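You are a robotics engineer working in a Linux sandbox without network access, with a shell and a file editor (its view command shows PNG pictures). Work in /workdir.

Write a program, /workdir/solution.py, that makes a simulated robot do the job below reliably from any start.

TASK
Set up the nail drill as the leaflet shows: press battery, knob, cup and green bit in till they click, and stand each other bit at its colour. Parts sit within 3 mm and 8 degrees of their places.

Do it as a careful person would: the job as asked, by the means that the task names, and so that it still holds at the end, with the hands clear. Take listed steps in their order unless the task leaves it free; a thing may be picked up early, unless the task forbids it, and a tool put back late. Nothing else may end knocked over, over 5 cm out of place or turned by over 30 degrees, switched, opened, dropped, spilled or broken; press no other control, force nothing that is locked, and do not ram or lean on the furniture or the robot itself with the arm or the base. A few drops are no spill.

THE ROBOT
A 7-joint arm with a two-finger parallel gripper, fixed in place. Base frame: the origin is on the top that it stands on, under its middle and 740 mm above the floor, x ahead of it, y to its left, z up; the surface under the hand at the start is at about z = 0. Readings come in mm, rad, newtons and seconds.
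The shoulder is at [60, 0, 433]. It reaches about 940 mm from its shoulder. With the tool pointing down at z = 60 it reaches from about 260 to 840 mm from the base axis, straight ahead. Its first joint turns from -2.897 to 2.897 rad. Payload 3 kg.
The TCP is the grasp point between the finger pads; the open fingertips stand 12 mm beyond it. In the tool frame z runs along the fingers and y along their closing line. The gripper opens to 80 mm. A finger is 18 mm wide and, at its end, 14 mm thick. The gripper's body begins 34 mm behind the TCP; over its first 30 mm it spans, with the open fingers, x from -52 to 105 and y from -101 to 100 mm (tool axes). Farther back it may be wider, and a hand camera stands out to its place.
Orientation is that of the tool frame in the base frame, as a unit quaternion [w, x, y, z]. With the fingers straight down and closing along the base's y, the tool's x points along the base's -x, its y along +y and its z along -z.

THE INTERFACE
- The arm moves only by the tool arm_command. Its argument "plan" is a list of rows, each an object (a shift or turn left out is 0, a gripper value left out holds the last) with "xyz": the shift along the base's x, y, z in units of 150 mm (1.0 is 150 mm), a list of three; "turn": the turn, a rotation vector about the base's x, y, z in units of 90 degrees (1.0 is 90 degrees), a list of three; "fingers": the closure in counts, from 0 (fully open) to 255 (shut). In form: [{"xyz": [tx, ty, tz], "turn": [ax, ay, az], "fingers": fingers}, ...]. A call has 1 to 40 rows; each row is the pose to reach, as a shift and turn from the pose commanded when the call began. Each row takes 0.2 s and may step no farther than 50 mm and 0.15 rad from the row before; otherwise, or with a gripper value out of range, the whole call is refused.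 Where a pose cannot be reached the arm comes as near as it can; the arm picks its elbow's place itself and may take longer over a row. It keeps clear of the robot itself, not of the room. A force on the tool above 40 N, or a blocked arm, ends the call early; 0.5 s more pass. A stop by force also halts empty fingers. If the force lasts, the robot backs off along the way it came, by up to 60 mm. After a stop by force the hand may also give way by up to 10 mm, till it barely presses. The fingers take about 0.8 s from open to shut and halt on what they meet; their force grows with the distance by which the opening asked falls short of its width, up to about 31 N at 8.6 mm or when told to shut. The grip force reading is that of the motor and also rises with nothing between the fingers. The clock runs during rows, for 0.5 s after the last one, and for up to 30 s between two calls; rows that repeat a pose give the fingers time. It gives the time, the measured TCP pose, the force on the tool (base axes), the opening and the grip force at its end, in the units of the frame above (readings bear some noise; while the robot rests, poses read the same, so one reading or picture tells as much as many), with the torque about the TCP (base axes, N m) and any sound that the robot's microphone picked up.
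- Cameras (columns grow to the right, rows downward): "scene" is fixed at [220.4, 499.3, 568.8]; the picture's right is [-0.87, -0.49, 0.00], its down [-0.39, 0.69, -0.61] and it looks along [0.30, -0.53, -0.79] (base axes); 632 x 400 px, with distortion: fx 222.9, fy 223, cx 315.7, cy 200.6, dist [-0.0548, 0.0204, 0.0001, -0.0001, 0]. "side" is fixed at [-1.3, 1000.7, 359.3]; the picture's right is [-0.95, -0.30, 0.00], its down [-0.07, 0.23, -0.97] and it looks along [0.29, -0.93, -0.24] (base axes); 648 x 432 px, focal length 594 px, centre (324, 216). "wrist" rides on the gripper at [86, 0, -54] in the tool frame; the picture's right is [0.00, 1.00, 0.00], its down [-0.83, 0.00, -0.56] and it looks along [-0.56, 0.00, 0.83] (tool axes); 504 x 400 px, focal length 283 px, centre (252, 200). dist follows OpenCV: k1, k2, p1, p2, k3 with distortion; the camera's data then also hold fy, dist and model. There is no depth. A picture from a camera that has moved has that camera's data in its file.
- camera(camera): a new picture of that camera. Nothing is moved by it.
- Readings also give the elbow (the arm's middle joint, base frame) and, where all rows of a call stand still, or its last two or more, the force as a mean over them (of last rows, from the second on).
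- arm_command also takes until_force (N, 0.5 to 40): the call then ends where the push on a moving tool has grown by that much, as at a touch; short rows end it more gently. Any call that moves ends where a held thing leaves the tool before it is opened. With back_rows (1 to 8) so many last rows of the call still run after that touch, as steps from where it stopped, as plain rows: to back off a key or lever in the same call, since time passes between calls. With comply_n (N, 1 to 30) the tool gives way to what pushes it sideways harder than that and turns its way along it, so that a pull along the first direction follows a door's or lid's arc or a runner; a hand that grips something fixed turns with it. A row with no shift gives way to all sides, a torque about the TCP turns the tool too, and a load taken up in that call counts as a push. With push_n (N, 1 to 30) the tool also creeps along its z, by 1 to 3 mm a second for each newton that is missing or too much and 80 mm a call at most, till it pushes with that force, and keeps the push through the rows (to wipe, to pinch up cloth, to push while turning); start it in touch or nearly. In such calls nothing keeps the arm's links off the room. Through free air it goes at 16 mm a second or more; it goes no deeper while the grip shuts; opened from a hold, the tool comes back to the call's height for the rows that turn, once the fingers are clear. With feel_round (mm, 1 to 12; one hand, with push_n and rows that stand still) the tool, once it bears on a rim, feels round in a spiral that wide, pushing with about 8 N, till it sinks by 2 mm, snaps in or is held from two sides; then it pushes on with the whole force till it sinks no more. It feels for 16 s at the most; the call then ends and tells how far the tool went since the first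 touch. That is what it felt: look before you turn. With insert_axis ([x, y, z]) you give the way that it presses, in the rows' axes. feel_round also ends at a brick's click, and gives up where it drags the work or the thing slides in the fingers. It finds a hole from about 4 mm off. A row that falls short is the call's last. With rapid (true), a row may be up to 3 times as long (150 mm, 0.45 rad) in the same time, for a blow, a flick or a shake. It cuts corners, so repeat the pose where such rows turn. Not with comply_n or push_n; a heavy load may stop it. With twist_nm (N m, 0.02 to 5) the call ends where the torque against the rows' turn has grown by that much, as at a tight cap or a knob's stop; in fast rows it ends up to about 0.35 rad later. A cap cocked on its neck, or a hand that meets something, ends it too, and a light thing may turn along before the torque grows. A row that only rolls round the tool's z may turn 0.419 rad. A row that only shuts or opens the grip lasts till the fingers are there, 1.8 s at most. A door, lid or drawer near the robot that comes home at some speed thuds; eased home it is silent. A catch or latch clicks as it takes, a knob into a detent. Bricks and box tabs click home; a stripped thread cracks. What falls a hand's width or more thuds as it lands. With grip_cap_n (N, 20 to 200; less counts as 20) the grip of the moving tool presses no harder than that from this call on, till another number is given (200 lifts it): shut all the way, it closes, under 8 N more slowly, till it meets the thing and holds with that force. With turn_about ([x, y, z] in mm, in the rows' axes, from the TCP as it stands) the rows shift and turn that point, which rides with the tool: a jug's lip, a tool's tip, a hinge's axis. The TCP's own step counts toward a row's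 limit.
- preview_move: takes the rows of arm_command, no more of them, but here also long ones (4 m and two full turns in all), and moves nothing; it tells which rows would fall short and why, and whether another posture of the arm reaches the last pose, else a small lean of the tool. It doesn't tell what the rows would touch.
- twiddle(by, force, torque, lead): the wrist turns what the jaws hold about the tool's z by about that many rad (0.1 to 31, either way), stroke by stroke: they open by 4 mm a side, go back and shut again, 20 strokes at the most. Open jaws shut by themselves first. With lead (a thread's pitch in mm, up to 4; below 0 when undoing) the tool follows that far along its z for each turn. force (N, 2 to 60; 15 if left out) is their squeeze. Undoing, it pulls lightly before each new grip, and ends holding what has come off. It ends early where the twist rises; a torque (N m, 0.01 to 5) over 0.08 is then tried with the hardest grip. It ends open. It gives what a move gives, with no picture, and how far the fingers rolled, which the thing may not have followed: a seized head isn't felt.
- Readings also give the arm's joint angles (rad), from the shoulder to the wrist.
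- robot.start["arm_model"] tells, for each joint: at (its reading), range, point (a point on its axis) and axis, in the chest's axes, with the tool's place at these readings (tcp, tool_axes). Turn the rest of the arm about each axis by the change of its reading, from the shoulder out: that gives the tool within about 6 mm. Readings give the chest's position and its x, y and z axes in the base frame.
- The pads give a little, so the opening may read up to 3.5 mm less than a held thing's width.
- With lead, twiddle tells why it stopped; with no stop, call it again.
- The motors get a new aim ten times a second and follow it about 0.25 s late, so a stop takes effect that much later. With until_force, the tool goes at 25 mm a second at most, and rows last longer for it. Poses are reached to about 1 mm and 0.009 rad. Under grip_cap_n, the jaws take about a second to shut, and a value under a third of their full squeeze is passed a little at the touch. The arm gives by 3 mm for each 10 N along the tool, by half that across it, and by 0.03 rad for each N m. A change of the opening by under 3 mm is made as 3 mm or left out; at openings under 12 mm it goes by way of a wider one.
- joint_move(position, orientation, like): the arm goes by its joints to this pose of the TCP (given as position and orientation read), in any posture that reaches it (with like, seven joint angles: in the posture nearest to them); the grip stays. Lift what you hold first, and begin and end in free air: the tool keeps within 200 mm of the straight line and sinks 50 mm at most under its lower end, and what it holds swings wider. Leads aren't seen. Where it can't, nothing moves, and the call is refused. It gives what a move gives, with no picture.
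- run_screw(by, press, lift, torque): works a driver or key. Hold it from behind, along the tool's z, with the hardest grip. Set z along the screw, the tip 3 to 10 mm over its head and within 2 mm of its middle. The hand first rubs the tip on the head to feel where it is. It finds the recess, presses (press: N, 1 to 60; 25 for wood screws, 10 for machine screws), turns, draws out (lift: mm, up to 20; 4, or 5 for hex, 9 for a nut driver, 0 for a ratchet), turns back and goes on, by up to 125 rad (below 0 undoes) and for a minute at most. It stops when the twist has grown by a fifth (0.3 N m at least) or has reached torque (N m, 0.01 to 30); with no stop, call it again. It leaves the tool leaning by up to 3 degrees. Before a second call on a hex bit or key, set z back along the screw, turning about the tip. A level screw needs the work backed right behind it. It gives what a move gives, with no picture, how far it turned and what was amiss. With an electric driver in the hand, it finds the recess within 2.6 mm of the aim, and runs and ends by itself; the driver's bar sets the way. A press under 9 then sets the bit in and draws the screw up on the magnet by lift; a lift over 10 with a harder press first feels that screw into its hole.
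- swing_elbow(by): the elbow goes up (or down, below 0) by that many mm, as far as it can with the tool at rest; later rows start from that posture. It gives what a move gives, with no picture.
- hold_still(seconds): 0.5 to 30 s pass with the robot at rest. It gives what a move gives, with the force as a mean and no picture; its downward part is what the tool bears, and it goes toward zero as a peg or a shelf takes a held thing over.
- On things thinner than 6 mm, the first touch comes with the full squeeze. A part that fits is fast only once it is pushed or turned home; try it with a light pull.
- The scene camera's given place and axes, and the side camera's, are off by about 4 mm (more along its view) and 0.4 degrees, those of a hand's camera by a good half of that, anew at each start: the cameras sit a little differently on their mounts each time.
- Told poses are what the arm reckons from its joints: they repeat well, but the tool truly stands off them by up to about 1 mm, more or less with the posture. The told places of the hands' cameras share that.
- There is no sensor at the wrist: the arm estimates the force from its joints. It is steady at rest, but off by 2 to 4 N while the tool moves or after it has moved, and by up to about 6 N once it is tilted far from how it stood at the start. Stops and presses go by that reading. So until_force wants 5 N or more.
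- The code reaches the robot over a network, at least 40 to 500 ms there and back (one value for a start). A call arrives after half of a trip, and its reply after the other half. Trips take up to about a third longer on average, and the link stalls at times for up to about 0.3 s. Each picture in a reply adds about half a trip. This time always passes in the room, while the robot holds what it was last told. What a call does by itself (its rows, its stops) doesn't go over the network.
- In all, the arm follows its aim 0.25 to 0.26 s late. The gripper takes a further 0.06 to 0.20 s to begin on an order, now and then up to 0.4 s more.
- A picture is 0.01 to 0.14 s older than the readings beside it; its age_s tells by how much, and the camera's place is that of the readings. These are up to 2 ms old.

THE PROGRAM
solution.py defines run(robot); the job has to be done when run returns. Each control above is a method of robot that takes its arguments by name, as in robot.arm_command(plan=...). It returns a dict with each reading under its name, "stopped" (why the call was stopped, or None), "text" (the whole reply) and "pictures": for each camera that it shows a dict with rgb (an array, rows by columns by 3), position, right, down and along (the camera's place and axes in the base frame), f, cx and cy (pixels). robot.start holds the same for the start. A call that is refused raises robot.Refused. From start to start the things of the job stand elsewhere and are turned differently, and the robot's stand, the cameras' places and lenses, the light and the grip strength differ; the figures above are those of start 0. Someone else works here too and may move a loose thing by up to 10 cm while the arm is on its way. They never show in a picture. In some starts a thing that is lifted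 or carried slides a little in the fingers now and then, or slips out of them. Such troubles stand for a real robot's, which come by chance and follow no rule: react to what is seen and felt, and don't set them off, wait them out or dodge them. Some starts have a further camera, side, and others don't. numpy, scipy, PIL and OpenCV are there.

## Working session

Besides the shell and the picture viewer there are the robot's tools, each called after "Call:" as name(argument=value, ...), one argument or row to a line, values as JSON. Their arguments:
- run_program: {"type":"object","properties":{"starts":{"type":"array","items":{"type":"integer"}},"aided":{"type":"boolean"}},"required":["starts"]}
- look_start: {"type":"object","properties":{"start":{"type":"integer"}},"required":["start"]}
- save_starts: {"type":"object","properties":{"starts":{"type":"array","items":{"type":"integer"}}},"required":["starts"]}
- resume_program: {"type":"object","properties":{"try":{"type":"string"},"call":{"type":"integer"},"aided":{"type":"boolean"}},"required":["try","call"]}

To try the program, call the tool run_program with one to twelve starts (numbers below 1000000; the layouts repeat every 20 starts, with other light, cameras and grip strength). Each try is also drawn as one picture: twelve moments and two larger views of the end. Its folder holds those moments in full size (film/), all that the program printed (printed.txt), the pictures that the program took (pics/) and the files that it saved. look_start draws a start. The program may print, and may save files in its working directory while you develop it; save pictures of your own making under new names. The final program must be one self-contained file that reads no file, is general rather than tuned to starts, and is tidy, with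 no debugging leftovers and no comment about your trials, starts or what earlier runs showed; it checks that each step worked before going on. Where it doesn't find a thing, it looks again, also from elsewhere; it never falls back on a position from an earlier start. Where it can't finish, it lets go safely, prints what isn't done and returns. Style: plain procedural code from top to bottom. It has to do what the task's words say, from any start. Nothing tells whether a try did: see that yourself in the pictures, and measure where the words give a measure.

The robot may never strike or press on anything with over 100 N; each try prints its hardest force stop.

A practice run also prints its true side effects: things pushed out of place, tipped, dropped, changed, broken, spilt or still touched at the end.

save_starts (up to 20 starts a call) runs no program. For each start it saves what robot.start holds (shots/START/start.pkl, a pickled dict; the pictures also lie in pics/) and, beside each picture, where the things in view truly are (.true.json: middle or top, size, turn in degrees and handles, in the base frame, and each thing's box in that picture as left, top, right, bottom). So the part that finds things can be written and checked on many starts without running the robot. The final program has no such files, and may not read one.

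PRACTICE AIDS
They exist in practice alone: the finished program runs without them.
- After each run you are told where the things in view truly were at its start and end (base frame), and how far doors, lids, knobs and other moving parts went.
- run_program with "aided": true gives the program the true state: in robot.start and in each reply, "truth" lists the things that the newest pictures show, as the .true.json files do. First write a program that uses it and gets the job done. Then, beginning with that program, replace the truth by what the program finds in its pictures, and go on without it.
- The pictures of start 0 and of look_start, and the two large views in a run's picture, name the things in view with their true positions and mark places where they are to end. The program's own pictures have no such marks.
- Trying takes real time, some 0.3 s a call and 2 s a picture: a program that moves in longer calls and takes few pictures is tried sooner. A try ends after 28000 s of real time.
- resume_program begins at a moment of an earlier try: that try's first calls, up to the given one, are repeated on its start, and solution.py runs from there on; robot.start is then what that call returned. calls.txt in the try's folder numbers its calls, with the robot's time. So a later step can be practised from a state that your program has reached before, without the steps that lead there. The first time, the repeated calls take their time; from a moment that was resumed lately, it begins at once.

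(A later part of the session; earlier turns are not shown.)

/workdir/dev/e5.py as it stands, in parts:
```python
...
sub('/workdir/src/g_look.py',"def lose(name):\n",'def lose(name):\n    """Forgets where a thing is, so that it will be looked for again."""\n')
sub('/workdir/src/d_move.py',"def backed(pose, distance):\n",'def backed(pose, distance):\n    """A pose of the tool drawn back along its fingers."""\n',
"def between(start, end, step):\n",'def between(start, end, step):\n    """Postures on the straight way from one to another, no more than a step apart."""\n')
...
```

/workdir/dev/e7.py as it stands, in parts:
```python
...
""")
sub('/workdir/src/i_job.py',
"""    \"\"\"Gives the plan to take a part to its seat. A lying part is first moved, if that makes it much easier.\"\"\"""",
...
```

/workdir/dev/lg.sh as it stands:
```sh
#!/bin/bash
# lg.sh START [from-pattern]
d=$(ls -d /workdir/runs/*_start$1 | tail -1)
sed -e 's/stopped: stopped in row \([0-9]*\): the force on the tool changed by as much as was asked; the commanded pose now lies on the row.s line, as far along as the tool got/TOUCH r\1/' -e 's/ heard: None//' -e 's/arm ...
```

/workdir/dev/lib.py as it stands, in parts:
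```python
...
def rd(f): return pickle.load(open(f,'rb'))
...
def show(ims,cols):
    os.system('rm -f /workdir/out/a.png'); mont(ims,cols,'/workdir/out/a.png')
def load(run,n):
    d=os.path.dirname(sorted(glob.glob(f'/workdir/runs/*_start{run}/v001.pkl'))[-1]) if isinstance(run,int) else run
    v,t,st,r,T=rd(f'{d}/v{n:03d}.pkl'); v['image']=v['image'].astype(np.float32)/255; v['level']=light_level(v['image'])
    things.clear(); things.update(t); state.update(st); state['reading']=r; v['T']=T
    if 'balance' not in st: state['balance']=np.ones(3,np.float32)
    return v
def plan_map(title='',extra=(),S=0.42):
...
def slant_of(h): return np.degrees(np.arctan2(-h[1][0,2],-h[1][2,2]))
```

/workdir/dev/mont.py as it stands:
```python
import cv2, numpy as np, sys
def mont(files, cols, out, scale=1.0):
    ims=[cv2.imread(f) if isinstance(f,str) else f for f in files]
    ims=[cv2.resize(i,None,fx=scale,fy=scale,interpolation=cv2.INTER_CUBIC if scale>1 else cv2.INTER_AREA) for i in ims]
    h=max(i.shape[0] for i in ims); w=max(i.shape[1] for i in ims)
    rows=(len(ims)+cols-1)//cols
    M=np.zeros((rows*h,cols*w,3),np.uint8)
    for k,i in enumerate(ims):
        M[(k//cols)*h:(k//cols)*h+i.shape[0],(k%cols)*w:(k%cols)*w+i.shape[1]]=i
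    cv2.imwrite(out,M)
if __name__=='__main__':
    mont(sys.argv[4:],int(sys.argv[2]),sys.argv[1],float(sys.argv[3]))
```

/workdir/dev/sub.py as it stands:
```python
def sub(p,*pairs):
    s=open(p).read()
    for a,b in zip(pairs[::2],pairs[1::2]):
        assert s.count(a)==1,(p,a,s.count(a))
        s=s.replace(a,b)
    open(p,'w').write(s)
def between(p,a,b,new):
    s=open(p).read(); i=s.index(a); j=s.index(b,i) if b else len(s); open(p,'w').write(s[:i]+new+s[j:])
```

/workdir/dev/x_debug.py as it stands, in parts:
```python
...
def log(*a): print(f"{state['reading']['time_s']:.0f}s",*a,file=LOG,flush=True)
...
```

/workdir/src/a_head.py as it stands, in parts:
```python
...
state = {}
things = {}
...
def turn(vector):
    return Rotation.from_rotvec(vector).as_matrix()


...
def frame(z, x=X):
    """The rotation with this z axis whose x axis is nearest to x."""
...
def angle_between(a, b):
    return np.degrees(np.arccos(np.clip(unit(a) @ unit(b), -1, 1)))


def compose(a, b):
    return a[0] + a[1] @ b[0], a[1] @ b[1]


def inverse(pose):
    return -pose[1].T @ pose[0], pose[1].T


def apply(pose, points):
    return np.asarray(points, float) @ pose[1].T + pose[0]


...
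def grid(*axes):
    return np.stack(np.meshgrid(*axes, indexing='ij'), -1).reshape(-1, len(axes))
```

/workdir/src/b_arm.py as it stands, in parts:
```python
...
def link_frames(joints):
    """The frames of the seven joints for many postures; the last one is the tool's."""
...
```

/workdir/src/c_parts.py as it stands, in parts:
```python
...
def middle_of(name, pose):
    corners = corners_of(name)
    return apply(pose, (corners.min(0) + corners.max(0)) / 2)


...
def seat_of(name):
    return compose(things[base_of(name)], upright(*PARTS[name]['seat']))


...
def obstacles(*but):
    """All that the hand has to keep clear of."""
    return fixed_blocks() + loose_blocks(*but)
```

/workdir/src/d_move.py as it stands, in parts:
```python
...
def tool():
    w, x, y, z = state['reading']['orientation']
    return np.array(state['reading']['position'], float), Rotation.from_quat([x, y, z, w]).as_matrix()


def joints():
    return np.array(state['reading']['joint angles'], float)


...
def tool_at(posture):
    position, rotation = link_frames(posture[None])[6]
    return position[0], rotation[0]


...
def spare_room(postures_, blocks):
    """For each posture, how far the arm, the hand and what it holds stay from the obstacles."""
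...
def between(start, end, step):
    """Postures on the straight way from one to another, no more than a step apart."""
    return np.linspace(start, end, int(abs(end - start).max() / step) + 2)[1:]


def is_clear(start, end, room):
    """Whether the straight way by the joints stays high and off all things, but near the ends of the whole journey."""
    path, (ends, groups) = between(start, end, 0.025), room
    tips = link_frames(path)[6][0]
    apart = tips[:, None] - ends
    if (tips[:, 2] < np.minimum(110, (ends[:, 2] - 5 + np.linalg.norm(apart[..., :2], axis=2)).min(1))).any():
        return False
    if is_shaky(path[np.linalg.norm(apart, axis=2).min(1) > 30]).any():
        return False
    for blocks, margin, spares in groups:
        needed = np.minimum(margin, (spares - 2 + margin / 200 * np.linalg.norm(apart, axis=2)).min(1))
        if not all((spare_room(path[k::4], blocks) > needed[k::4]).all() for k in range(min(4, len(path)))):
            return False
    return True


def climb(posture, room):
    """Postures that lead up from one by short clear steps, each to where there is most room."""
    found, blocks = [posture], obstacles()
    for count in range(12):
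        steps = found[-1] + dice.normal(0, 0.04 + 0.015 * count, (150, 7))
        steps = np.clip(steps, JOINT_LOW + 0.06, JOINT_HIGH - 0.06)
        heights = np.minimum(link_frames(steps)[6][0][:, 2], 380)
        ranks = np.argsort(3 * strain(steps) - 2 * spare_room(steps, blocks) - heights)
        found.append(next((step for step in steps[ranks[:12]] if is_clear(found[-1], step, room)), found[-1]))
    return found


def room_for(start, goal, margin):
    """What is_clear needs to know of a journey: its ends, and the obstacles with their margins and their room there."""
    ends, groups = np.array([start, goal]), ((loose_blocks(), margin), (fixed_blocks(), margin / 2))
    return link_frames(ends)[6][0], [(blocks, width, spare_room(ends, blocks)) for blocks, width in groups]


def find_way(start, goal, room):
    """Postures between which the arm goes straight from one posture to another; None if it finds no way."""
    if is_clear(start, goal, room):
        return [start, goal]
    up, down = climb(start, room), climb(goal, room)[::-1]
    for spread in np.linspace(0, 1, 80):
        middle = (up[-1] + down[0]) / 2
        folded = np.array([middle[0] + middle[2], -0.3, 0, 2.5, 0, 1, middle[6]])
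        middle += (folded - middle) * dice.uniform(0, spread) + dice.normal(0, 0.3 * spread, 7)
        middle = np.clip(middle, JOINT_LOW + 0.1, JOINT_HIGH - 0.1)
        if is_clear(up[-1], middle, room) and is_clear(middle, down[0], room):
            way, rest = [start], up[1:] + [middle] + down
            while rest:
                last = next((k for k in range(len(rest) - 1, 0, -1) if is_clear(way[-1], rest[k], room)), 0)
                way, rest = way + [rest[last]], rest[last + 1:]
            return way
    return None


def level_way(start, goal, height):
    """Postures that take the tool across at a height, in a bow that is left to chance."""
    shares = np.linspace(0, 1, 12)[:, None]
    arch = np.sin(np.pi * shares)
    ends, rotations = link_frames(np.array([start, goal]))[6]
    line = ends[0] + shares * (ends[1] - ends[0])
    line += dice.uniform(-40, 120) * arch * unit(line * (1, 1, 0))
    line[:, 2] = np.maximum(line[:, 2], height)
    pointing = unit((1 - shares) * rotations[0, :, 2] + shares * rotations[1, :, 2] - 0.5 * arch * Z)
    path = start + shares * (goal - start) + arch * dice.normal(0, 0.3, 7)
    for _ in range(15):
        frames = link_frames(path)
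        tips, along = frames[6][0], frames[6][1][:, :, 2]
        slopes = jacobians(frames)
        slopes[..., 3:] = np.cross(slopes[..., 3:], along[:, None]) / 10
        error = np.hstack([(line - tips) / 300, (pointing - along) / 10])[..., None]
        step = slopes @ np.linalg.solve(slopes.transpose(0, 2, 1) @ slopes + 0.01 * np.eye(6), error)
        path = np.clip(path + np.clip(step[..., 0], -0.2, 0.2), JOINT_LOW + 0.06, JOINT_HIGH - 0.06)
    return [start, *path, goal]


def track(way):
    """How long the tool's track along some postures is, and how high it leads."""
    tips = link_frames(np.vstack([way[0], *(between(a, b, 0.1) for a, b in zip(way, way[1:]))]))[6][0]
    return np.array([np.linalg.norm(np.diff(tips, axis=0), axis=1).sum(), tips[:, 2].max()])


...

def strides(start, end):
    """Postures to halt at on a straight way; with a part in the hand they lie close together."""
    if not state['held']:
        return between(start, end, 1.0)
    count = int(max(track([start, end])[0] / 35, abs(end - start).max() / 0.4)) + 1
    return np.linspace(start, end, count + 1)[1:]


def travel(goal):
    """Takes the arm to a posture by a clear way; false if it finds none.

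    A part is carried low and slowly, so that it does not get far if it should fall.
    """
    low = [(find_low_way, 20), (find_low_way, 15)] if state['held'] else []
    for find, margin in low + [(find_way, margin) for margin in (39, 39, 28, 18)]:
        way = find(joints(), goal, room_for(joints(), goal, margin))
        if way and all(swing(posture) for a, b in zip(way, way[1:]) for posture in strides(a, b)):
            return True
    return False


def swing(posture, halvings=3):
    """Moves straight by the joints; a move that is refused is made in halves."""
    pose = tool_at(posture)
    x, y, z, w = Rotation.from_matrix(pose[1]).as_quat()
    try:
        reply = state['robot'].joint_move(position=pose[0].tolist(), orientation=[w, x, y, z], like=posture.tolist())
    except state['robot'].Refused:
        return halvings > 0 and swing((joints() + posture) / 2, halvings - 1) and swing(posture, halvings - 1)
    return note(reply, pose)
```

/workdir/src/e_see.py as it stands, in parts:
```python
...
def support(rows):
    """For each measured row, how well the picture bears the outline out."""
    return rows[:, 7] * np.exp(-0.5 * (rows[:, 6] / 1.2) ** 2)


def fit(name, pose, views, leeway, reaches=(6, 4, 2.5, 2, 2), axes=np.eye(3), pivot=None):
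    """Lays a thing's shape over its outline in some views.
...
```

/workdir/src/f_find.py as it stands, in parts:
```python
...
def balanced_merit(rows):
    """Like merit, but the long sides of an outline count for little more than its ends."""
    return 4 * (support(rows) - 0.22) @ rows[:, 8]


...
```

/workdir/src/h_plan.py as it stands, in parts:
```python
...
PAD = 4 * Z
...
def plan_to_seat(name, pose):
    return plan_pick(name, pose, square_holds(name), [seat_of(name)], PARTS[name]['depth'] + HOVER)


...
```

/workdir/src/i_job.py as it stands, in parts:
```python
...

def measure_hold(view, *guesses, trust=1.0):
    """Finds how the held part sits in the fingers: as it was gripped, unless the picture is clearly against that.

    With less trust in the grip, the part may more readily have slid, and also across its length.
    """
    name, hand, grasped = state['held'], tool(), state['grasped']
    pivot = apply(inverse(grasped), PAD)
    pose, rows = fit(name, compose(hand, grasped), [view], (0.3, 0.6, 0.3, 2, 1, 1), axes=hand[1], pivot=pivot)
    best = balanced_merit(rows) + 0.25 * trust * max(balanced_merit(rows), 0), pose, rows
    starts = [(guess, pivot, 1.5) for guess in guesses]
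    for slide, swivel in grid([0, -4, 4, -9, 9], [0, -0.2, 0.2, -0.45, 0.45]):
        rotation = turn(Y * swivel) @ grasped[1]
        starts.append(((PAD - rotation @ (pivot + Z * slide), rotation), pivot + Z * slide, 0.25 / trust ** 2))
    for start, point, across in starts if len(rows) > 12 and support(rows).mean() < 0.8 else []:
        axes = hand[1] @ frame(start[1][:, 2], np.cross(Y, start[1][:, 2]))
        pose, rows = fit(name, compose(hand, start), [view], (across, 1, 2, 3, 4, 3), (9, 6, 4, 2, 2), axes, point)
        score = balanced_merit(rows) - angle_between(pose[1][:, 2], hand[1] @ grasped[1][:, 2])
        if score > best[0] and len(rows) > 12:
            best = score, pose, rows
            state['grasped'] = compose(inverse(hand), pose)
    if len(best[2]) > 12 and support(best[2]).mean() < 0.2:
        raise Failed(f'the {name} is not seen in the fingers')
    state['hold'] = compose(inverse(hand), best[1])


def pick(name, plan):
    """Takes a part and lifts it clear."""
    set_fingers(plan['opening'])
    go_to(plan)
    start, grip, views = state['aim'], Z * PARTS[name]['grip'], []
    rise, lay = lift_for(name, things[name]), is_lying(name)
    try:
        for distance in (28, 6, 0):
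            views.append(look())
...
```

View /workdir/out/a.png

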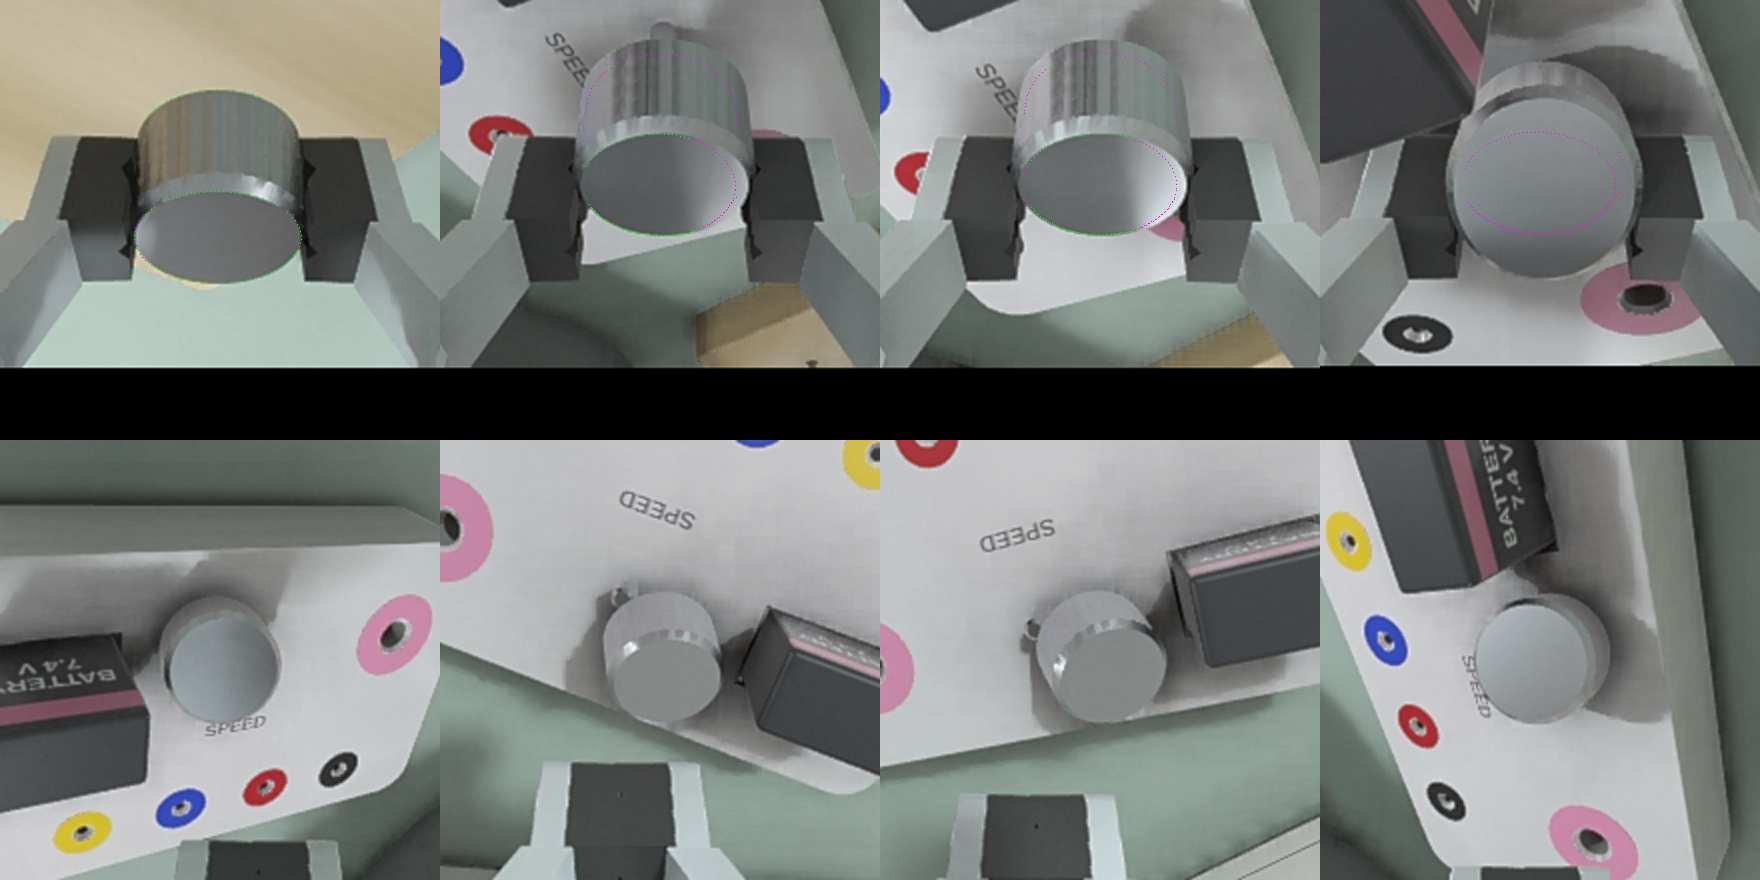

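```bash
cd /workdir; dev/lg.sh 398 | sed -n '/take_stock/,/slipped/p' | grep -v "plan_pick.*\(False\|True\)\|REFUSED\|grasped grip\|refine" | cut -c1-210 | head -40; echo; dev/lg.sh 397 | sed -n '/^15[5-9][0-9]s/,/^1780s/p' | grep -v "plan_pick.*\(False\|True\)\|REFUSED\|grasped grip" | cut -c1-190 | head -32
cat > dev/t88.py <<'E'
exec(open('/workdir/dev/lib.py').read())
ims=[]
for s,n in ((398,35),(398,44),(398,136),(397,140),(397,152),(397,163)):
    v=load(s,n); 
    if state['held']: things[state['held']]=compose(tool(),state['hold'])
    ims.append(plan_map(f'{s} {n}',S=0.6)[60:520,150:750])
show(ims,3)
E
python dev/t88.py
```

```text
224s take_stock v28 c93 cpu92 
224s plan_pick blue v28 c93 cpu5 cost 9.9 slant 113 skew 0 at [197.1 125.7 14.9] open 26 q [0.2 0.6 -0. 2.8 -2. -0.1 -0.9] goal [332.1 -223. 11.1]
271s call 104 TOUCH r9 F [0.5, -0.7, 1.3] at [198.2, 125.5, 14.0] gap 25.7
280s measure_hold v32 c109 grip@[1.4 -0.4 9.3] tip@[31.6 -0.5 -4. ] slant 113.7 side 0.2 gap 10.9 err [-0. -0.1 -0.2] tilt 101:101
280s pick blue v32 c109 
280s find_low_way v32 c109 cpu8 None
280s find_low_way v32 c109 cpu9 None
379s call 175 TOUCH r9 F [0.8, -1.1, 2.7] at [349.8, -196.7, 15.3] gap 10.6
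407s inspect blue v34 c188 (True, 'err [0.1 0.5 -0.1] tilt 100:101')
407s put_down v34 c188 cpu23 
407s plan_pick blue v34 c188 cost 10.9 slant 53 skew 0 at [352.6 -191.7 15.9] open 26 q [0. 0.6 -0.2 2.4 -1. 0.8 -0.2] goal [256.9 279.2 21.5]
407s prepare blue v34 c188 cpu72 
407s plan_pick black v34 c188 cpu8 cost 11.3 slant -72 skew 21 at [287.4 120.3 14.7] open 23 q [0. 0.5 0.2 2.8 -1.2 0.2 -2.5] goal [541.6 -143.3 2. ]
458s call 201 TOUCH r9 F [1.0, -0.7, 0.6] at [287.4, 120.6, 13.8] gap 22.4
467s measure_hold v38 c206 grip@[-0.6 -0.4 8.9] tip@[-34. -1.5 20.9] slant -70.2 side 1.8 gap 11.6 err [2. -0.1 -0.8] tilt 81:83
467s pick black v38 c206 
467s find_low_way v38 c206 [742.2 269.3]
501s call 232 TOUCH r11 F [-1.9, 0.5, 1.2] at [503.9, -136.2, 14.8] gap 11.6
525s inspect black v40 c243 cpu4 (True, 'err [0.4 0.3 -0.3] tilt 83:82')
525s put_down v40 c243 cpu5 
525s plan_pick black v40 c243 cost 16.4 slant -52 skew 0 at [505.6 -136. 16.1] open 27 q [0.9 1. -0.9 2.4 2.6 0.6 -1.8] goal [249.7 215.6 21.5]
525s plan_pick black v40 c243 cpu16 cost 11.2 slant -69 skew -26 at [507.3 -137.2 15. ] open 28 q [-0. 0.6 -0.2 2.5 0.2 -0.2 0.4] goal [282.3 467.5 21.7]
566s call 257 TOUCH r9 F [-0.9, 1.0, 0.5] at [507.4, -136.8, 14.2] gap 27.4
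576s measure_hold v44 c262 grip@[1.5 -0.4 8. ] tip@[-30.9 0.7 22.5] slant -66.0 side -1.7 gap 11.6 err [-2.3 -0.2 -0.8] tilt 79:84
576s pick black v44 c262 
576s find_low_way v44 c262 [161.1 118.5]
592s joint_move call 274 stopped: the held thing left the tool; the commanded pose is now the measured one heard: thud F [-1.3, -1.4, -1.2] at [515.9, -141.3, 118.0] gap 0.0
594s put_down RAISED Failed('the black slipped out of the fingers') v 44 call 274
703s take_stock v58 c324 cpu34 
703s plan_pick battery v58 c324 cost 0.0 slant -0 skew 0 at [225. 547.2 71.3] open 35 q [1.3 0.6 0. 2.1 -0. 0.4 -0.3] goal [319. 312.4 13.5]
703s prepare battery v58 c324 
728s measure_hold v62 c338 grip@[-0.3 0. 3.9] tip@[-1.3 0.3 51.9] slant -1.2 side -0.3 gap 20.8 err [0.3 1.6 -1.2] tilt 1:0
728s pick battery v62 c338 
728s find_low_way v62 c338 [305.6 142.8]
744s measure_hold v63 c352 grip@[-0. 0. 4.6] tip@[-0.6 0.2 52.6] slant -0.7 side -0.3 gap 20.8 err [0.1 0.6 -1.1] tilt 0:1
747s measure_hold v64 c354 grip@[-0.1 0. 4.5] tip@[-0.6 0.4 52.5] slant -0.6 side -0.4 gap 20.8 err [-0.2 1.2 -0.6] tilt 0:1
750s measure_hold v65 c356 grip@[-0. 0.2 4.6] tip@[-0.6 0.5 52.6] slant -0.7 side -0.4 gap 20.8 err [-0. 0.5 -1. ] tilt 0:1
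754s call 359 TOUCH r10 F [0.1, 0.3, -1.4] at [319.1, 313.3, 83.2] gap 20.8
770s SHORT [0.3 -0.5 3.1] call 371 time_s: 771.2 position: [319.4, 312.8, 74.3] orientation: [-0.002, -0.664, 0.748, -0.005] force: [-2.6, 1.9, 6.0] torque: [0.41, -0.11, -0.04] finger_gap: 
779s call 378 stopped: None heard: snap F [-1.2, -0.4, 5.2] at [319.5, 313.2, 66.6] gap 20.8

1560s refine yellow v130 c830 [319.7 -122.5 4.1] err [-1. 0. -1.1] tilt 2:3
1563s refine yellow v131 c832 [320. -122.7 4.2] err [-0.9 -0. -1. ] tilt 1:3
1566s refine yellow v132 c834 [319.8 -122.3 5. ] err [-1.2 0.3 -0.2] tilt 1:3
1574s measure_hold v133 c839 grip@[0.2 -0.1 4. ] tip@[-0.5 -0.2 41. ] slant -1.2 side 0.2 gap 8.8 err [-0.3 0.4 -0.2] tilt 2:3
1574s pick yellow v133 c839 
1574s find_low_way v133 c839 [730.5 285.9]
1591s joint_move call 851 stopped: the held thing left the tool; the commanded pose is now the measured one heard: thud F [-1.4, 0.6, -1.3] at [385.5, -17.4, 237.4] gap 0.0
1593s place yellow RAISED Failed('the yellow slipped out of the fingers') v 133 call 851
1608s survey v138 c862 [50, 15, -20, -55, 85]
1623s inspect yellow v140 c869 cpu4 (True, 'err [-0.5 0.3 -0.1] tilt 90:90')
1623s take_stock v140 c869 cpu7 
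1623s plan_drag yellow v140 c869 [449.8 53.6 21.5] z [0.2 0.2 -1. ] shift [-35. 0. 0.]
1659s refine yellow v141 c875 [440.8 91.2 3.3] err [-0.1 0.6 -1.3] tilt 89:90
1663s call 877 TOUCH r14 F [-0.7, 0.8, -0.1] at [450.2, 53.0, 22.8] gap 6.0
1704s inspect yellow v143 c892 cpu6 (True, 'err [-0.4 0.2 -0.1] tilt 90:90')
1704s drag yellow v143 c892 cpu10 
1704s plan_drag yellow v143 c892 [445.5 53. 21.5] z [0.1 0.2 -1. ] shift [-35. 0. 0.]
1730s refine yellow v144 c902 [435.7 90.5 3.7] err [-0.1 -0.1 -1. ] tilt 89:90
1734s call 904 TOUCH r11 F [-0.8, -0.6, -0.2] at [445.8, 54.0, 23.5] gap 6.0
1777s inspect yellow v146 c920 cpu9 (True, 'err [-1.2 -0.1 -0.1] tilt 90:90')
1777s drag yellow v146 c920 cpu13 
1777s plan_drag yellow v146 c920 [441.9 54.3 21.9] z [0. 0. -1.] shift [-35. 0. 0.]
1801s refine yellow v147 c929 [431. 89.6 5. ] err [-1.1 -0.1 -0.1] tilt 90:90
1804s call 931 TOUCH r16 F [0.6, -0.2, -1.3] at [441.5, 54.8, 21.9] gap 6.0
1841s inspect yellow v149 c942 cpu13 (True, 'err [-0.9 0.4 -0.1] tilt 90:90')
1841s drag yellow v149 c942 cpu18 
1841s plan_drag yellow v149 c942 [430.4 51.6 21.8] z [-0.1 0.1 -1. ] shift [-33.8 9.1 0. ]
1861s refine yellow v150 c950 [421.1 88.6 3.7] err [-0.5 0.4 -1. ] tilt 89:90
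1865s call 952 TOUCH r14 F [0.1, 1.1, -0.7] at [431.1, 51.4, 22.7] gap 6.0
1904s inspect yellow v152 c966 cpu14 (True, 'err [-0.1 0.2 -0.1] tilt 90:90')
1904s drag yellow v152 c966 cpu19 
1904s plan_drag yellow v152 c966 None
```

View /workdir/out/a.png

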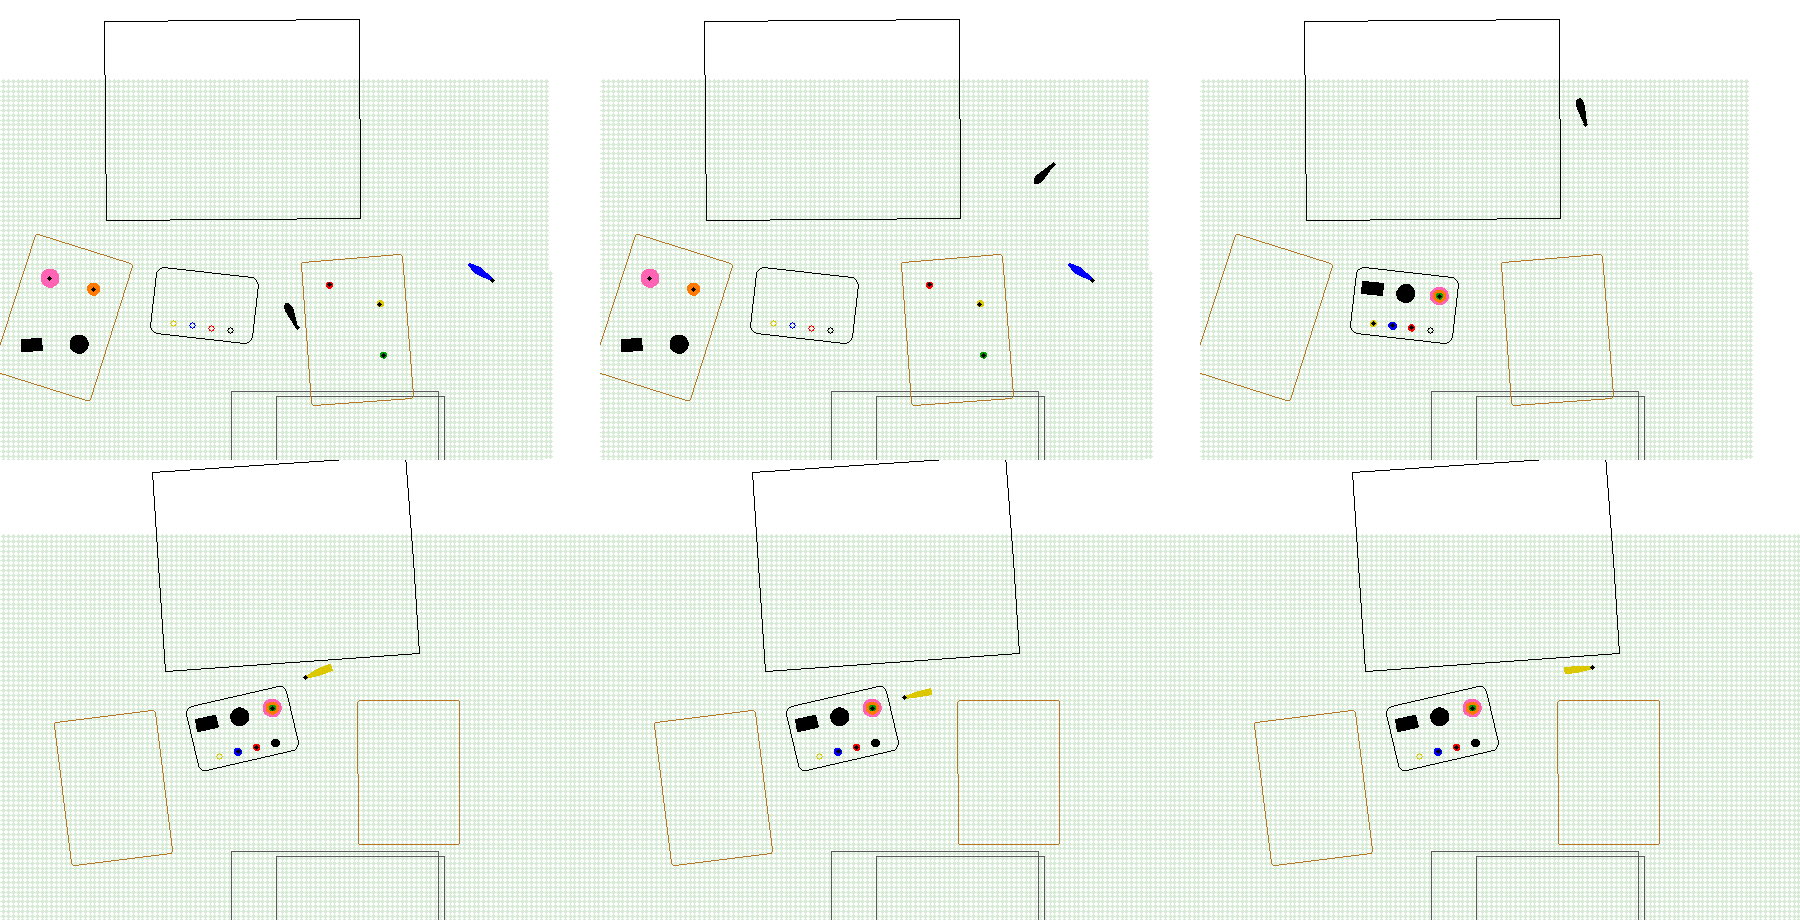

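```bash
cd /workdir; cat > dev/t89.py <<'E'
exec(open('/workdir/dev/lib.py').read())
import re
# true slides between successive held pictures
for f in sorted(glob.glob('/workdir/runs/0[234]*/log.txt')):
    d=os.path.dirname(f); last=None
    for l in open(f):
        m=re.search(r'measure_hold +v(\d+)',l)
        if 'grasped grip' in l and 'SLID' not in l: last=None
        if 'push_in' in l or 'TOUCH' in l or 'changed by as much' in l: last=None
        if not m: continue
        try: v,t,st,r,T=rd(f'{d}/v{int(m.group(1)):03d}.pkl')
        except Exception: continue
        state['reading']=r; n=st['held']
        if n not in T: continue
        c=apply(inverse(tool()),T[n]['centre'])
        if last and last[0]==n and np.linalg.norm(c-last[1])>2.5 and np.linalg.norm(c)<70:
            print(d[-12:],m.group(1),n,'moved',(c-last[1]).round(1),'down in tool',(-tool()[1][2]).round(1),'slant',round(slant_of(st['hold'])),re.search(r'err \[[^]]*\]',l).group(0) if 'err' in l else '')
        last=n,c
E
python dev/t89.py > out/slides.txt; wc -l out/slides.txt; tail -48 out/slides.txt
```

```text
20 out/slides.txt
022_start260 119 red moved [ 2.5 -0.  -0.2] down in tool [-0.  0.  1.] slant 0 err [ 1.3  0.3 -1.2]
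022_start267 103 blue moved [ 0.2 -1.1  3.6] down in tool [0.4 0.  0.9] slant 22 err [ 0.5  0.6 -0.6]
022_start272 128 yellow moved [0.6 0.  3. ] down in tool [-0.  0.  1.] slant -2 err [-0.7  1.4  1.1]
029_start280 46 knob moved [0.8 1.5 2.4] down in tool [0. 0. 1.] slant 1 err [-0.9  0.8 -1. ]
029_start280 103 blue moved [-1.7 -0.   2.9] down in tool [0.5 0.  0.9] slant 30 err [2.  2.1 0.1]
029_start280 137 yellow moved [ 1.2 -1.2  1.8] down in tool [-0. -0.  1.] slant -2 err [ 0.1 -0.5  0.7]
029_start288 85 black moved [-2.6  0.6  1.1] down in tool [ 0.4 -0.   0.9] slant 22 err [ 1.3  1.6 -0.9]
029_start296 101 blue moved [2.5 0.8 2.7] down in tool [-0.5  0.   0.9] slant -31 err [ 2.3  0.2 -3.5]
029_start315 70 cup moved [-2.4 -0.2  1.1] down in tool [ 0.6 -0.   0.8] slant 37 err [ 1.5  0.7 -0. ]
032_start306 84 cup moved [-3.2 -1.9  1.5] down in tool [0.8 0.  0.6] slant 52 err [-1.7  0.3 -2.6]
034_start359 103 handpiece moved [-0.  -0.2  3.1] down in tool [ 0.3 -0.   1. ] slant 15 err [ 0.3 -0.2 -1.1]
035_start378 65 knob moved [ 1.8 -2.3  2.2] down in tool [0. 0. 1.] slant 1 err [ 1.4 -0.9  0.5]
036_start363 41 knob moved [-0.1 -0.7  2.6] down in tool [ 0. -0.  1.] slant 1 err [ 0.9 -0.3  0.1]
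036_start364 42 knob moved [ 2.6 -0.6  4.1] down in tool [ 0. -0.  1.] slant 1 err [-1.4 -1.3 -1.3]
036_start372 56 cup moved [-3.  -0.1  1.9] down in tool [-1.  -0.   0.1] slant -81 err [-0.9  1.1  1.6]
036_start372 125 yellow moved [-0.5 -2.7 -0.2] down in tool [-0.1 -0.   1. ] slant -3 err [ 1.9  0.6 -1.1]
037_start364 42 knob moved [ 0.7 -0.5  3.4] down in tool [ 0. -0.  1.] slant 0 err [ 0.3 -1.1  0.4]
044_start380 94 red moved [-1.7  1.8  0.3] down in tool [ 0. -0.  1.] slant 0 err [-0.  -1.1 -0.3]
044_start385 73 handpiece moved [ 0.  -0.   2.8] down in tool [-0.  0.  1.] slant 0 err [-0.1 -0.3  0. ]
044_start393 55 knob moved [ 7.4 -0.2  3.9] down in tool [ 0. -0.  1.] slant 1 err [-6.9 -5.3 -5.9]
```

```bash
cd /workdir; grep -B3 "found no way" runs/044_start385/log.txt runs/044_start389/log.txt | grep -v REFUSED | cut -c1-220; grep -c REFUSED runs/044*/log.txt; grep -B12 "RAISED Failed('the arm found no way" runs/044_start385/log.txt | grep REFUSED | cut -c1-220 | head -5
```

```text
runs/044_start385/log.txt-1016s place red v104 c694 cpu17 
runs/044_start385/log.txt-1016s plan_pick blue v104 c694 cpu1 cost 6.7 slant 15 skew 0 at [194.9 -43.8  41.7] open 26 q [-0.3  0.5  0.3  2.8  2.4 -0.2  0.8] goal [279.1 187.3  22.2]
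runs/044_start385/log.txt-1016s prepare blue v104 c694 cpu1 
runs/044_start385/log.txt:1019s pick blue RAISED Failed('the arm found no way') v 104 call 695
runs/044_start385/log.txt-1019s plan_pick yellow v104 c695 cpu2 cost 1.5 slant -0 skew -0 at [ 320.1 -115.3   45.7] open 24 q [-0.2  0.4  0.   2.8  1.5  0.  -0.3] goal [255.6 209.   22.2]
runs/044_start385/log.txt-1019s prepare yellow v104 c695 cpu2 
runs/044_start385/log.txt:1031s pick yellow RAISED Failed('the arm found no way') v 104 call 696
--
runs/044_start389/log.txt-958s place red v100 c616 cpu4 
runs/044_start389/log.txt-958s plan_pick blue v100 c616 cpu2 cost 10.6 slant 37 skew -0 at [159.7 -97.3  41. ] open 26 q [-0.7  0.4  0.2  2.9 -0.8  0.6 -2.9] goal [345.4 -57.   21.6]
runs/044_start389/log.txt-958s prepare blue v100 c616 cpu2 
runs/044_start389/log.txt:961s pick blue RAISED Failed('the arm found no way') v 100 call 617
runs/044_start380/log.txt:0
runs/044_start382/log.txt:0
runs/044_start383/log.txt:0
runs/044_start385/log.txt:0
runs/044_start388/log.txt:0
runs/044_start389/log.txt:0
runs/044_start393/log.txt:6
runs/044_start394/log.txt:0
runs/044_start396/log.txt:0
runs/044_start397/log.txt:1
runs/044_start398/log.txt:0
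runs/044_start399/log.txt:0
```

```bash
cd /workdir; cat > dev/t90.py <<'E'
exec(open('/workdir/dev/lib.py').read())
shaky=is_shaky
for s,n,name,last in ((385,104,'blue','red'),(385,104,'yellow','red'),(389,100,'blue','red')):
    v=load(s,n); things[last]=seat_of(last); state['shyness']=0
    p=plan_to_seat(name,things[name]); state['reading']['finger_gap']=p['opening']
    print(s,name,joints(),p['posture'],'spare',spare_room(np.array([joints(),p['posture']]),obstacles()))
    for guard in (1,0):
        is_shaky=shaky if guard else (lambda q:np.zeros(len(q),bool))
        t=time.time(); r=[]
        for m in (39,39,28,18,39,28,18):
            room=room_for(joints(),p['posture'],m); r.append(bool(find_way(joints(),p['posture'],room)))
        up=climb(joints(),room); dn=climb(p['posture'],room)
        print('  guard',guard,r,round(time.time()-t),tool_at(up[-1])[0],tool_at(dn[-1])[0],up[-1],dn[-1])
    is_shaky=shaky
E
python dev/t90.py
```

```text
385 blue [ 0.25  0.25  0.08  2.89 -1.06  0.02 -1.38] [-0.27  0.51  0.3   2.76  2.37 -0.22  0.8 ] spare [19.81 30.95]
  guard 1 [False, False, False, False, False, False, False] 11 [301.68 160.93 139.94] [563.36   4.15 795.07] [ 0.25  0.2   0.05  2.93 -1.06 -0.01 -1.39] [ 0.13 -0.6  -0.1   2.2   0.24  0.42  0.28]
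  guard 0 [True, True, True, True, True, True, True] 12 [501.73 265.47 833.97] [ 589.81 -134.74  852.69] [ 0.58 -0.51 -0.03  2.31  0.01 -0.27 -1.85] [-0.25 -0.44  0.    1.97 -0.03  0.44  0.65]
385 yellow [ 0.25  0.25  0.08  2.89 -1.06  0.02 -1.38] [-0.18  0.36  0.05  2.79  1.48  0.01 -0.28] spare [19.81 40.  ]
  guard 1 [False, False, False, False, False, False, False] 11 [301.45 163.67 147.65] [ 596.47 -153.07  727.16] [ 0.22  0.16  0.1   2.94 -1.06  0.01 -1.46] [-0.3  -0.44  0.02  2.29 -0.04  0.12  0.05]
  guard 0 [True, True, True, True, True, True, True] 11 [609.16 156.73 676.61] [501.55 104.39 735.47] [ 0.29 -0.35 -0.01  2.41 -0.03 -0.2  -1.43] [ 0.26 -0.78 -0.03  2.57 -0.04  0.07  0.63]
389 blue [-0.82  0.29  0.28  2.84 -1.03  0.07 -2.21] [-0.73  0.39  0.17  2.89 -0.75  0.6  -2.92] spare [16.69 30.99]
  guard 1 [False, False, True, False, True, False, False] 13 [355.02 -95.78 150.1 ] [ 282.   -457.97  520.64] [-0.85  0.18  0.26  2.89 -1.14  0.04 -2.21] [-1.12 -0.42  0.    2.47  0.02  0.54 -2.99]
  guard 0 [True, True, True, True, True, True, True] 11 [ 450.53 -312.77  491.95] [ 555.32 -163.76  491.22] [-0.69 -0.43  0.02  2.7   0.02  0.05 -2.45] [-0.34 -0.32  0.03  2.41 -0.06  0.61 -3.03]
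```

```bash
cd /workdir; python - <<'E'
exec(open('/workdir/dev/sub.py').read())
sub('src/d_move.py','''    if is_shaky(path[np.linalg.norm(apart, axis=2).min(1) > 30]).any():
        return False
''','',
'''        heights = np.minimum(link_frames(steps)''','''        steps = steps[~is_shaky(steps)]
        heights = np.minimum(link_frames(steps)''',
'''        if is_clear(up[-1], middle, room) and is_clear(middle, down[0], room):''','''        if not is_shaky(middle[None])[0] and is_clear(up[-1], middle, room) and is_clear(middle, down[0], room):''',
'''    return [start, *path, goal]''','''    return [start, *path[~is_shaky(path)], goal]''')
between('src/d_move.py','def strides(','def travel(','''def strides(start, end):
    """Postures to halt at on a straight way; with a part in the hand they lie close together."""
    count = max(track([start, end])[0] / 35, abs(end - start).max() / 0.4) if state['held'] else abs(end - start).max()
    halts = np.linspace(start, end, int(count) + 2)[1:-1]
    return [*halts[~is_shaky(halts)], end]


''')
sub('src/d_move.py',"        return halvings > 0 and swing((joints() + posture) / 2, halvings - 1) and swing(posture, halvings - 1)",
"""        half = (joints() + posture) / 2
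        return halvings > 0 and not is_shaky(half[None])[0] and all(swing(to, halvings - 1) for to in (half, posture))""")
E
awk 'length>120' src/*.py; python dev/t90.py | grep -v "guard 0" | cut -c1-110
cat > dev/t91.py <<'E'
exec(open('/workdir/dev/lib.py').read())
import re
src=open('/workdir/src/i_job.py').read(); a=src.index('def measure_hold'); b=src.index('def pick(')
base=src[a:b]
def variant(code):
    g=dict(globals()); exec(code,g); return g['measure_hold']
# record all candidates, decide offline
def candidates(view):
    name, hand, grasped = state['held'], tool(), state['grasped']
    pivot = apply(inverse(grasped), PAD)
    pose, rows = fit(name, compose(hand, grasped), [view], (0.3, 0.6, 0.3, 2, 1, 1), axes=hand[1], pivot=pivot)
    T=view['T'][name]
    rec=lambda kind,pose,rows:(kind,balanced_merit(rows),len(rows),support(rows).mean() if len(rows) else 0,angle_between(pose[1][:, 2], hand[1] @ grasped[1][:, 2]),hand[1].T@(middle_of(name,pose)-T['centre']),angle_between(pose[1][:,2],Z)-T['tilt'],apply(inverse(hand),apply(pose,pivot))-PAD,apply(inverse(hand),pose[0]))
    out=[rec('kept',pose,rows)]
    if len(rows)<=12 or support(rows).mean()>=0.8: return out
    for kind,across,list_ in (('along',0.25,grid([0, -4, 4, -9, 9], [0, -0.2, 0.2, -0.45, 0.45],[0])),('across',2,grid([0,-4,4],[0],[-5,0,5]))):
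        for slide,swivel,side in list_:
            rotation = turn(Y * swivel) @ grasped[1]
            start,point=(PAD - rotation @ (pivot + Z * slide)+side*np.cross(Y,rotation[:,2]), rotation), pivot + Z * slide
            axes = hand[1] @ frame(start[1][:, 2], np.cross(Y, start[1][:, 2]))
            pose, rows = fit(name, compose(hand, start), [view], (across, 1, 2, 3, 4, 3), (9, 6, 4, 2, 2), axes, point)
            out.append(rec(kind,pose,rows))
    return out
R=[]; part=int(sys.argv[1])
for f in sorted(glob.glob('/workdir/runs/03[2-8]*/log.txt')+glob.glob('/workdir/runs/044*/log.txt')+glob.glob('/workdir/runs/029*/log.txt'))[part::2]:
    d=os.path.dirname(f); k=0
    for l in open(f):
        m=re.search(r'measure_hold +v(\d+)',l)
        if 'grasped grip' in l and 'SLID' not in l: k=0
        if not m: continue
        k+=1
        if k!=2: continue
        v=load(d,int(m.group(1)))
        if state['held'] not in v['T'] or 'grasped' not in state: continue
        R.append((d[-12:],int(m.group(1)),state['held'],slant_of(state['grasped']),candidates(v)))
pickle.dump(R,open(f'/workdir/out/hold{part}.pkl','wb')); print(len(R))
E
(timeout 560 python dev/t91.py 0 > out/A.txt 2>&1 &) ; timeout 500 python dev/t91.py 1; sleep 25; cat out/A.txt
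```

```text
385 blue [ 0.25  0.25  0.08  2.89 -1.06  0.02 -1.38] [-0.27  0.51  0.3   2.76  2.37 -0.22  0.8 ] spare [19.81 
  guard 1 [True, True, True, True, True, True, True] 13 [ 559.22 -292.4   640.73] [566.74 -50.96 893.67] [-0.5
385 yellow [ 0.25  0.25  0.08  2.89 -1.06  0.02 -1.38] [-0.18  0.36  0.05  2.79  1.48  0.01 -0.28] spare [19.8
  guard 1 [True, True, True, True, True, False, True] 13 [478.18 227.66 853.82] [600.57 -32.17 513.91] [ 0.51 
389 blue [-0.82  0.29  0.28  2.84 -1.03  0.07 -2.21] [-0.73  0.39  0.17  2.89 -0.75  0.6  -2.92] spare [16.69 
  guard 1 [True, True, True, True, True, True, True] 11 [ 298.45 -324.    433.51] [ 457.42 -274.21  611.84] [-
250
240
```

```bash
cd /workdir; cat > dev/t92.py <<'E'
import pickle,numpy as np
np.set_printoptions(suppress=True,linewidth=170,precision=1)
R=sum((pickle.load(open(f'/workdir/out/hold{k}.pkl','rb')) for k in (0,1)),[])
def decide(C,kinds,extra):
    k=C[0]; best=(k[1]+.25*max(k[1],0),k)
    for c in C[1:]:
        if c[0] not in kinds or c[2]<=12: continue
        s=c[1]-c[4]
        if c[0]=='across': s=extra(s,c)
        if s>best[0]: best=(s,c)
    return best[1]
for label,kinds,extra in (('now',('along',),None),('x1',('along','across'),lambda s,c:s),('x.85',('along','across'),lambda s,c:.85*s),('x.75',('along','across'),lambda s,c:.75*s),('x.85-4',('along','across'),lambda s,c:.85*s-4),('x.65',('along','across'),lambda s,c:.65*s)):
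    D=[(r,decide(r[4],kinds,extra)) for r in R]; E=np.array([np.linalg.norm(c[5]) for r,c in D])
    print(label,len(E),'>2.5',(E>2.5).sum(),'>3.5',(E>3.5).sum(),'>5',(E>5).sum(),'across chosen',sum(c[0]=='across' for r,c in D))
    if label in('now','x.85'):
        for r,c in D:
            if np.linalg.norm(c[5])>3 or c[0]=='across':
                o=decide(r[4],('along',),None); print('   ',r[0],r[1],r[2],round(r[3]),c[0],round(c[1]),c[5],round(c[6]),'| before',o[0],round(o[1]),o[5],round(o[6]))
E
python dev/t92.py
```

```text
now 490 >2.5 15 >3.5 7 >5 3 across chosen 0
    029_start296 101 blue -30 along 41 [-3.7 -0.6  1.8] 1 | before along 41 [-3.7 -0.6  1.8] 1
    032_start302 90 cup 0 kept 56 [-2.4 -0.   2.1] 0 | before kept 56 [-2.4 -0.   2.1] 0
    032_start306 46 battery 0 kept 29 [-1.3 -0.7  2.7] -1 | before kept 29 [-1.3 -0.7  2.7] -1
    032_start306 65 knob 0 kept 73 [ 2.2 -1.4  2.2] 0 | before kept 73 [ 2.2 -1.4  2.2] 0
    032_start306 84 cup 51 kept 66 [1.4 1.4 2.4] -1 | before kept 66 [1.4 1.4 2.4] -1
    032_start306 101 cup 46 kept 75 [0.8 0.7 3.2] -1 | before kept 75 [0.8 0.7 3.2] -1
    044_start393 55 knob 0 along 17 [-8.6 -0.6  6. ] 3 | before along 17 [-8.6 -0.6  6. ] 3
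    034_start359 166 black 50 along 45 [-1.7 -0.3  3.6] 4 | before along 45 [-1.7 -0.3  3.6] 4
    034_start359 237 red -3 kept 51 [-1.   0.3  2.9] 0 | before kept 51 [-1.   0.3  2.9] 0
    036_start364 42 knob 0 along 60 [-2.9  1.1  2.2] 0 | before along 60 [-2.9  1.1  2.2] 0
    037_start372 72 cup 65 kept 26 [11.3  0.6  5.9] -30 | before kept 26 [11.3  0.6  5.9] -30
    044_start382 65 cup 0 kept 51 [-2.3  1.6  2.4] 0 | before kept 51 [-2.3  1.6  2.4] 0
    044_start385 56 cup 39 along -6 [14.6 -2.2 -8.6] -27 | before along -6 [14.6 -2.2 -8.6] -27
x1 490 >2.5 20 >3.5 9 >5 2 across chosen 21
x.85 490 >2.5 15 >3.5 6 >5 2 across chosen 5
    029_start296 101 blue -30 along 41 [-3.7 -0.6  1.8] 1 | before along 41 [-3.7 -0.6  1.8] 1
    032_start302 90 cup 0 kept 56 [-2.4 -0.   2.1] 0 | before kept 56 [-2.4 -0.   2.1] 0
    032_start306 46 battery 0 kept 29 [-1.3 -0.7  2.7] -1 | before kept 29 [-1.3 -0.7  2.7] -1
    032_start306 65 knob 0 kept 73 [ 2.2 -1.4  2.2] 0 | before kept 73 [ 2.2 -1.4  2.2] 0
    032_start306 84 cup 51 kept 66 [1.4 1.4 2.4] -1 | before kept 66 [1.4 1.4 2.4] -1
    032_start306 101 cup 46 kept 75 [0.8 0.7 3.2] -1 | before kept 75 [0.8 0.7 3.2] -1
    038_start381 58 cup -2 across 39 [-2.8  0.5  2.9] 0 | before kept 24 [0.4 0.6 0.3] 2
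    044_start393 55 knob 0 across 62 [0.2 0.3 0.4] -1 | before along 17 [-8.6 -0.6  6. ] 3
    032_start310 143 black 50 across 46 [-1.6  0.8  2.7] -3 | before kept 26 [0.9 0.1 1.2] -7
    034_start359 166 black 50 along 45 [-1.7 -0.3  3.6] 4 | before along 45 [-1.7 -0.3  3.6] 4
    034_start359 237 red -3 kept 51 [-1.   0.3  2.9] 0 | before kept 51 [-1.   0.3  2.9] 0
    036_start364 42 knob 0 across 80 [ 0.4  1.2 -0. ] -1 | before along 60 [-2.9  1.1  2.2] 0
    037_start372 72 cup 65 kept 26 [11.3  0.6  5.9] -30 | before kept 26 [11.3  0.6  5.9] -30
    044_start382 65 cup 0 kept 51 [-2.3  1.6  2.4] 0 | before kept 51 [-2.3  1.6  2.4] 0
    044_start385 56 cup 39 across 2 [ 4.6 -0.8 -9.6] -23 | before along -6 [14.6 -2.2 -8.6] -27
x.75 490 >2.5 13 >3.5 5 >5 2 across chosen 3
x.85-4 490 >2.5 13 >3.5 5 >5 2 across chosen 3
x.65 490 >2.5 14 >3.5 6 >5 2 across chosen 2
```

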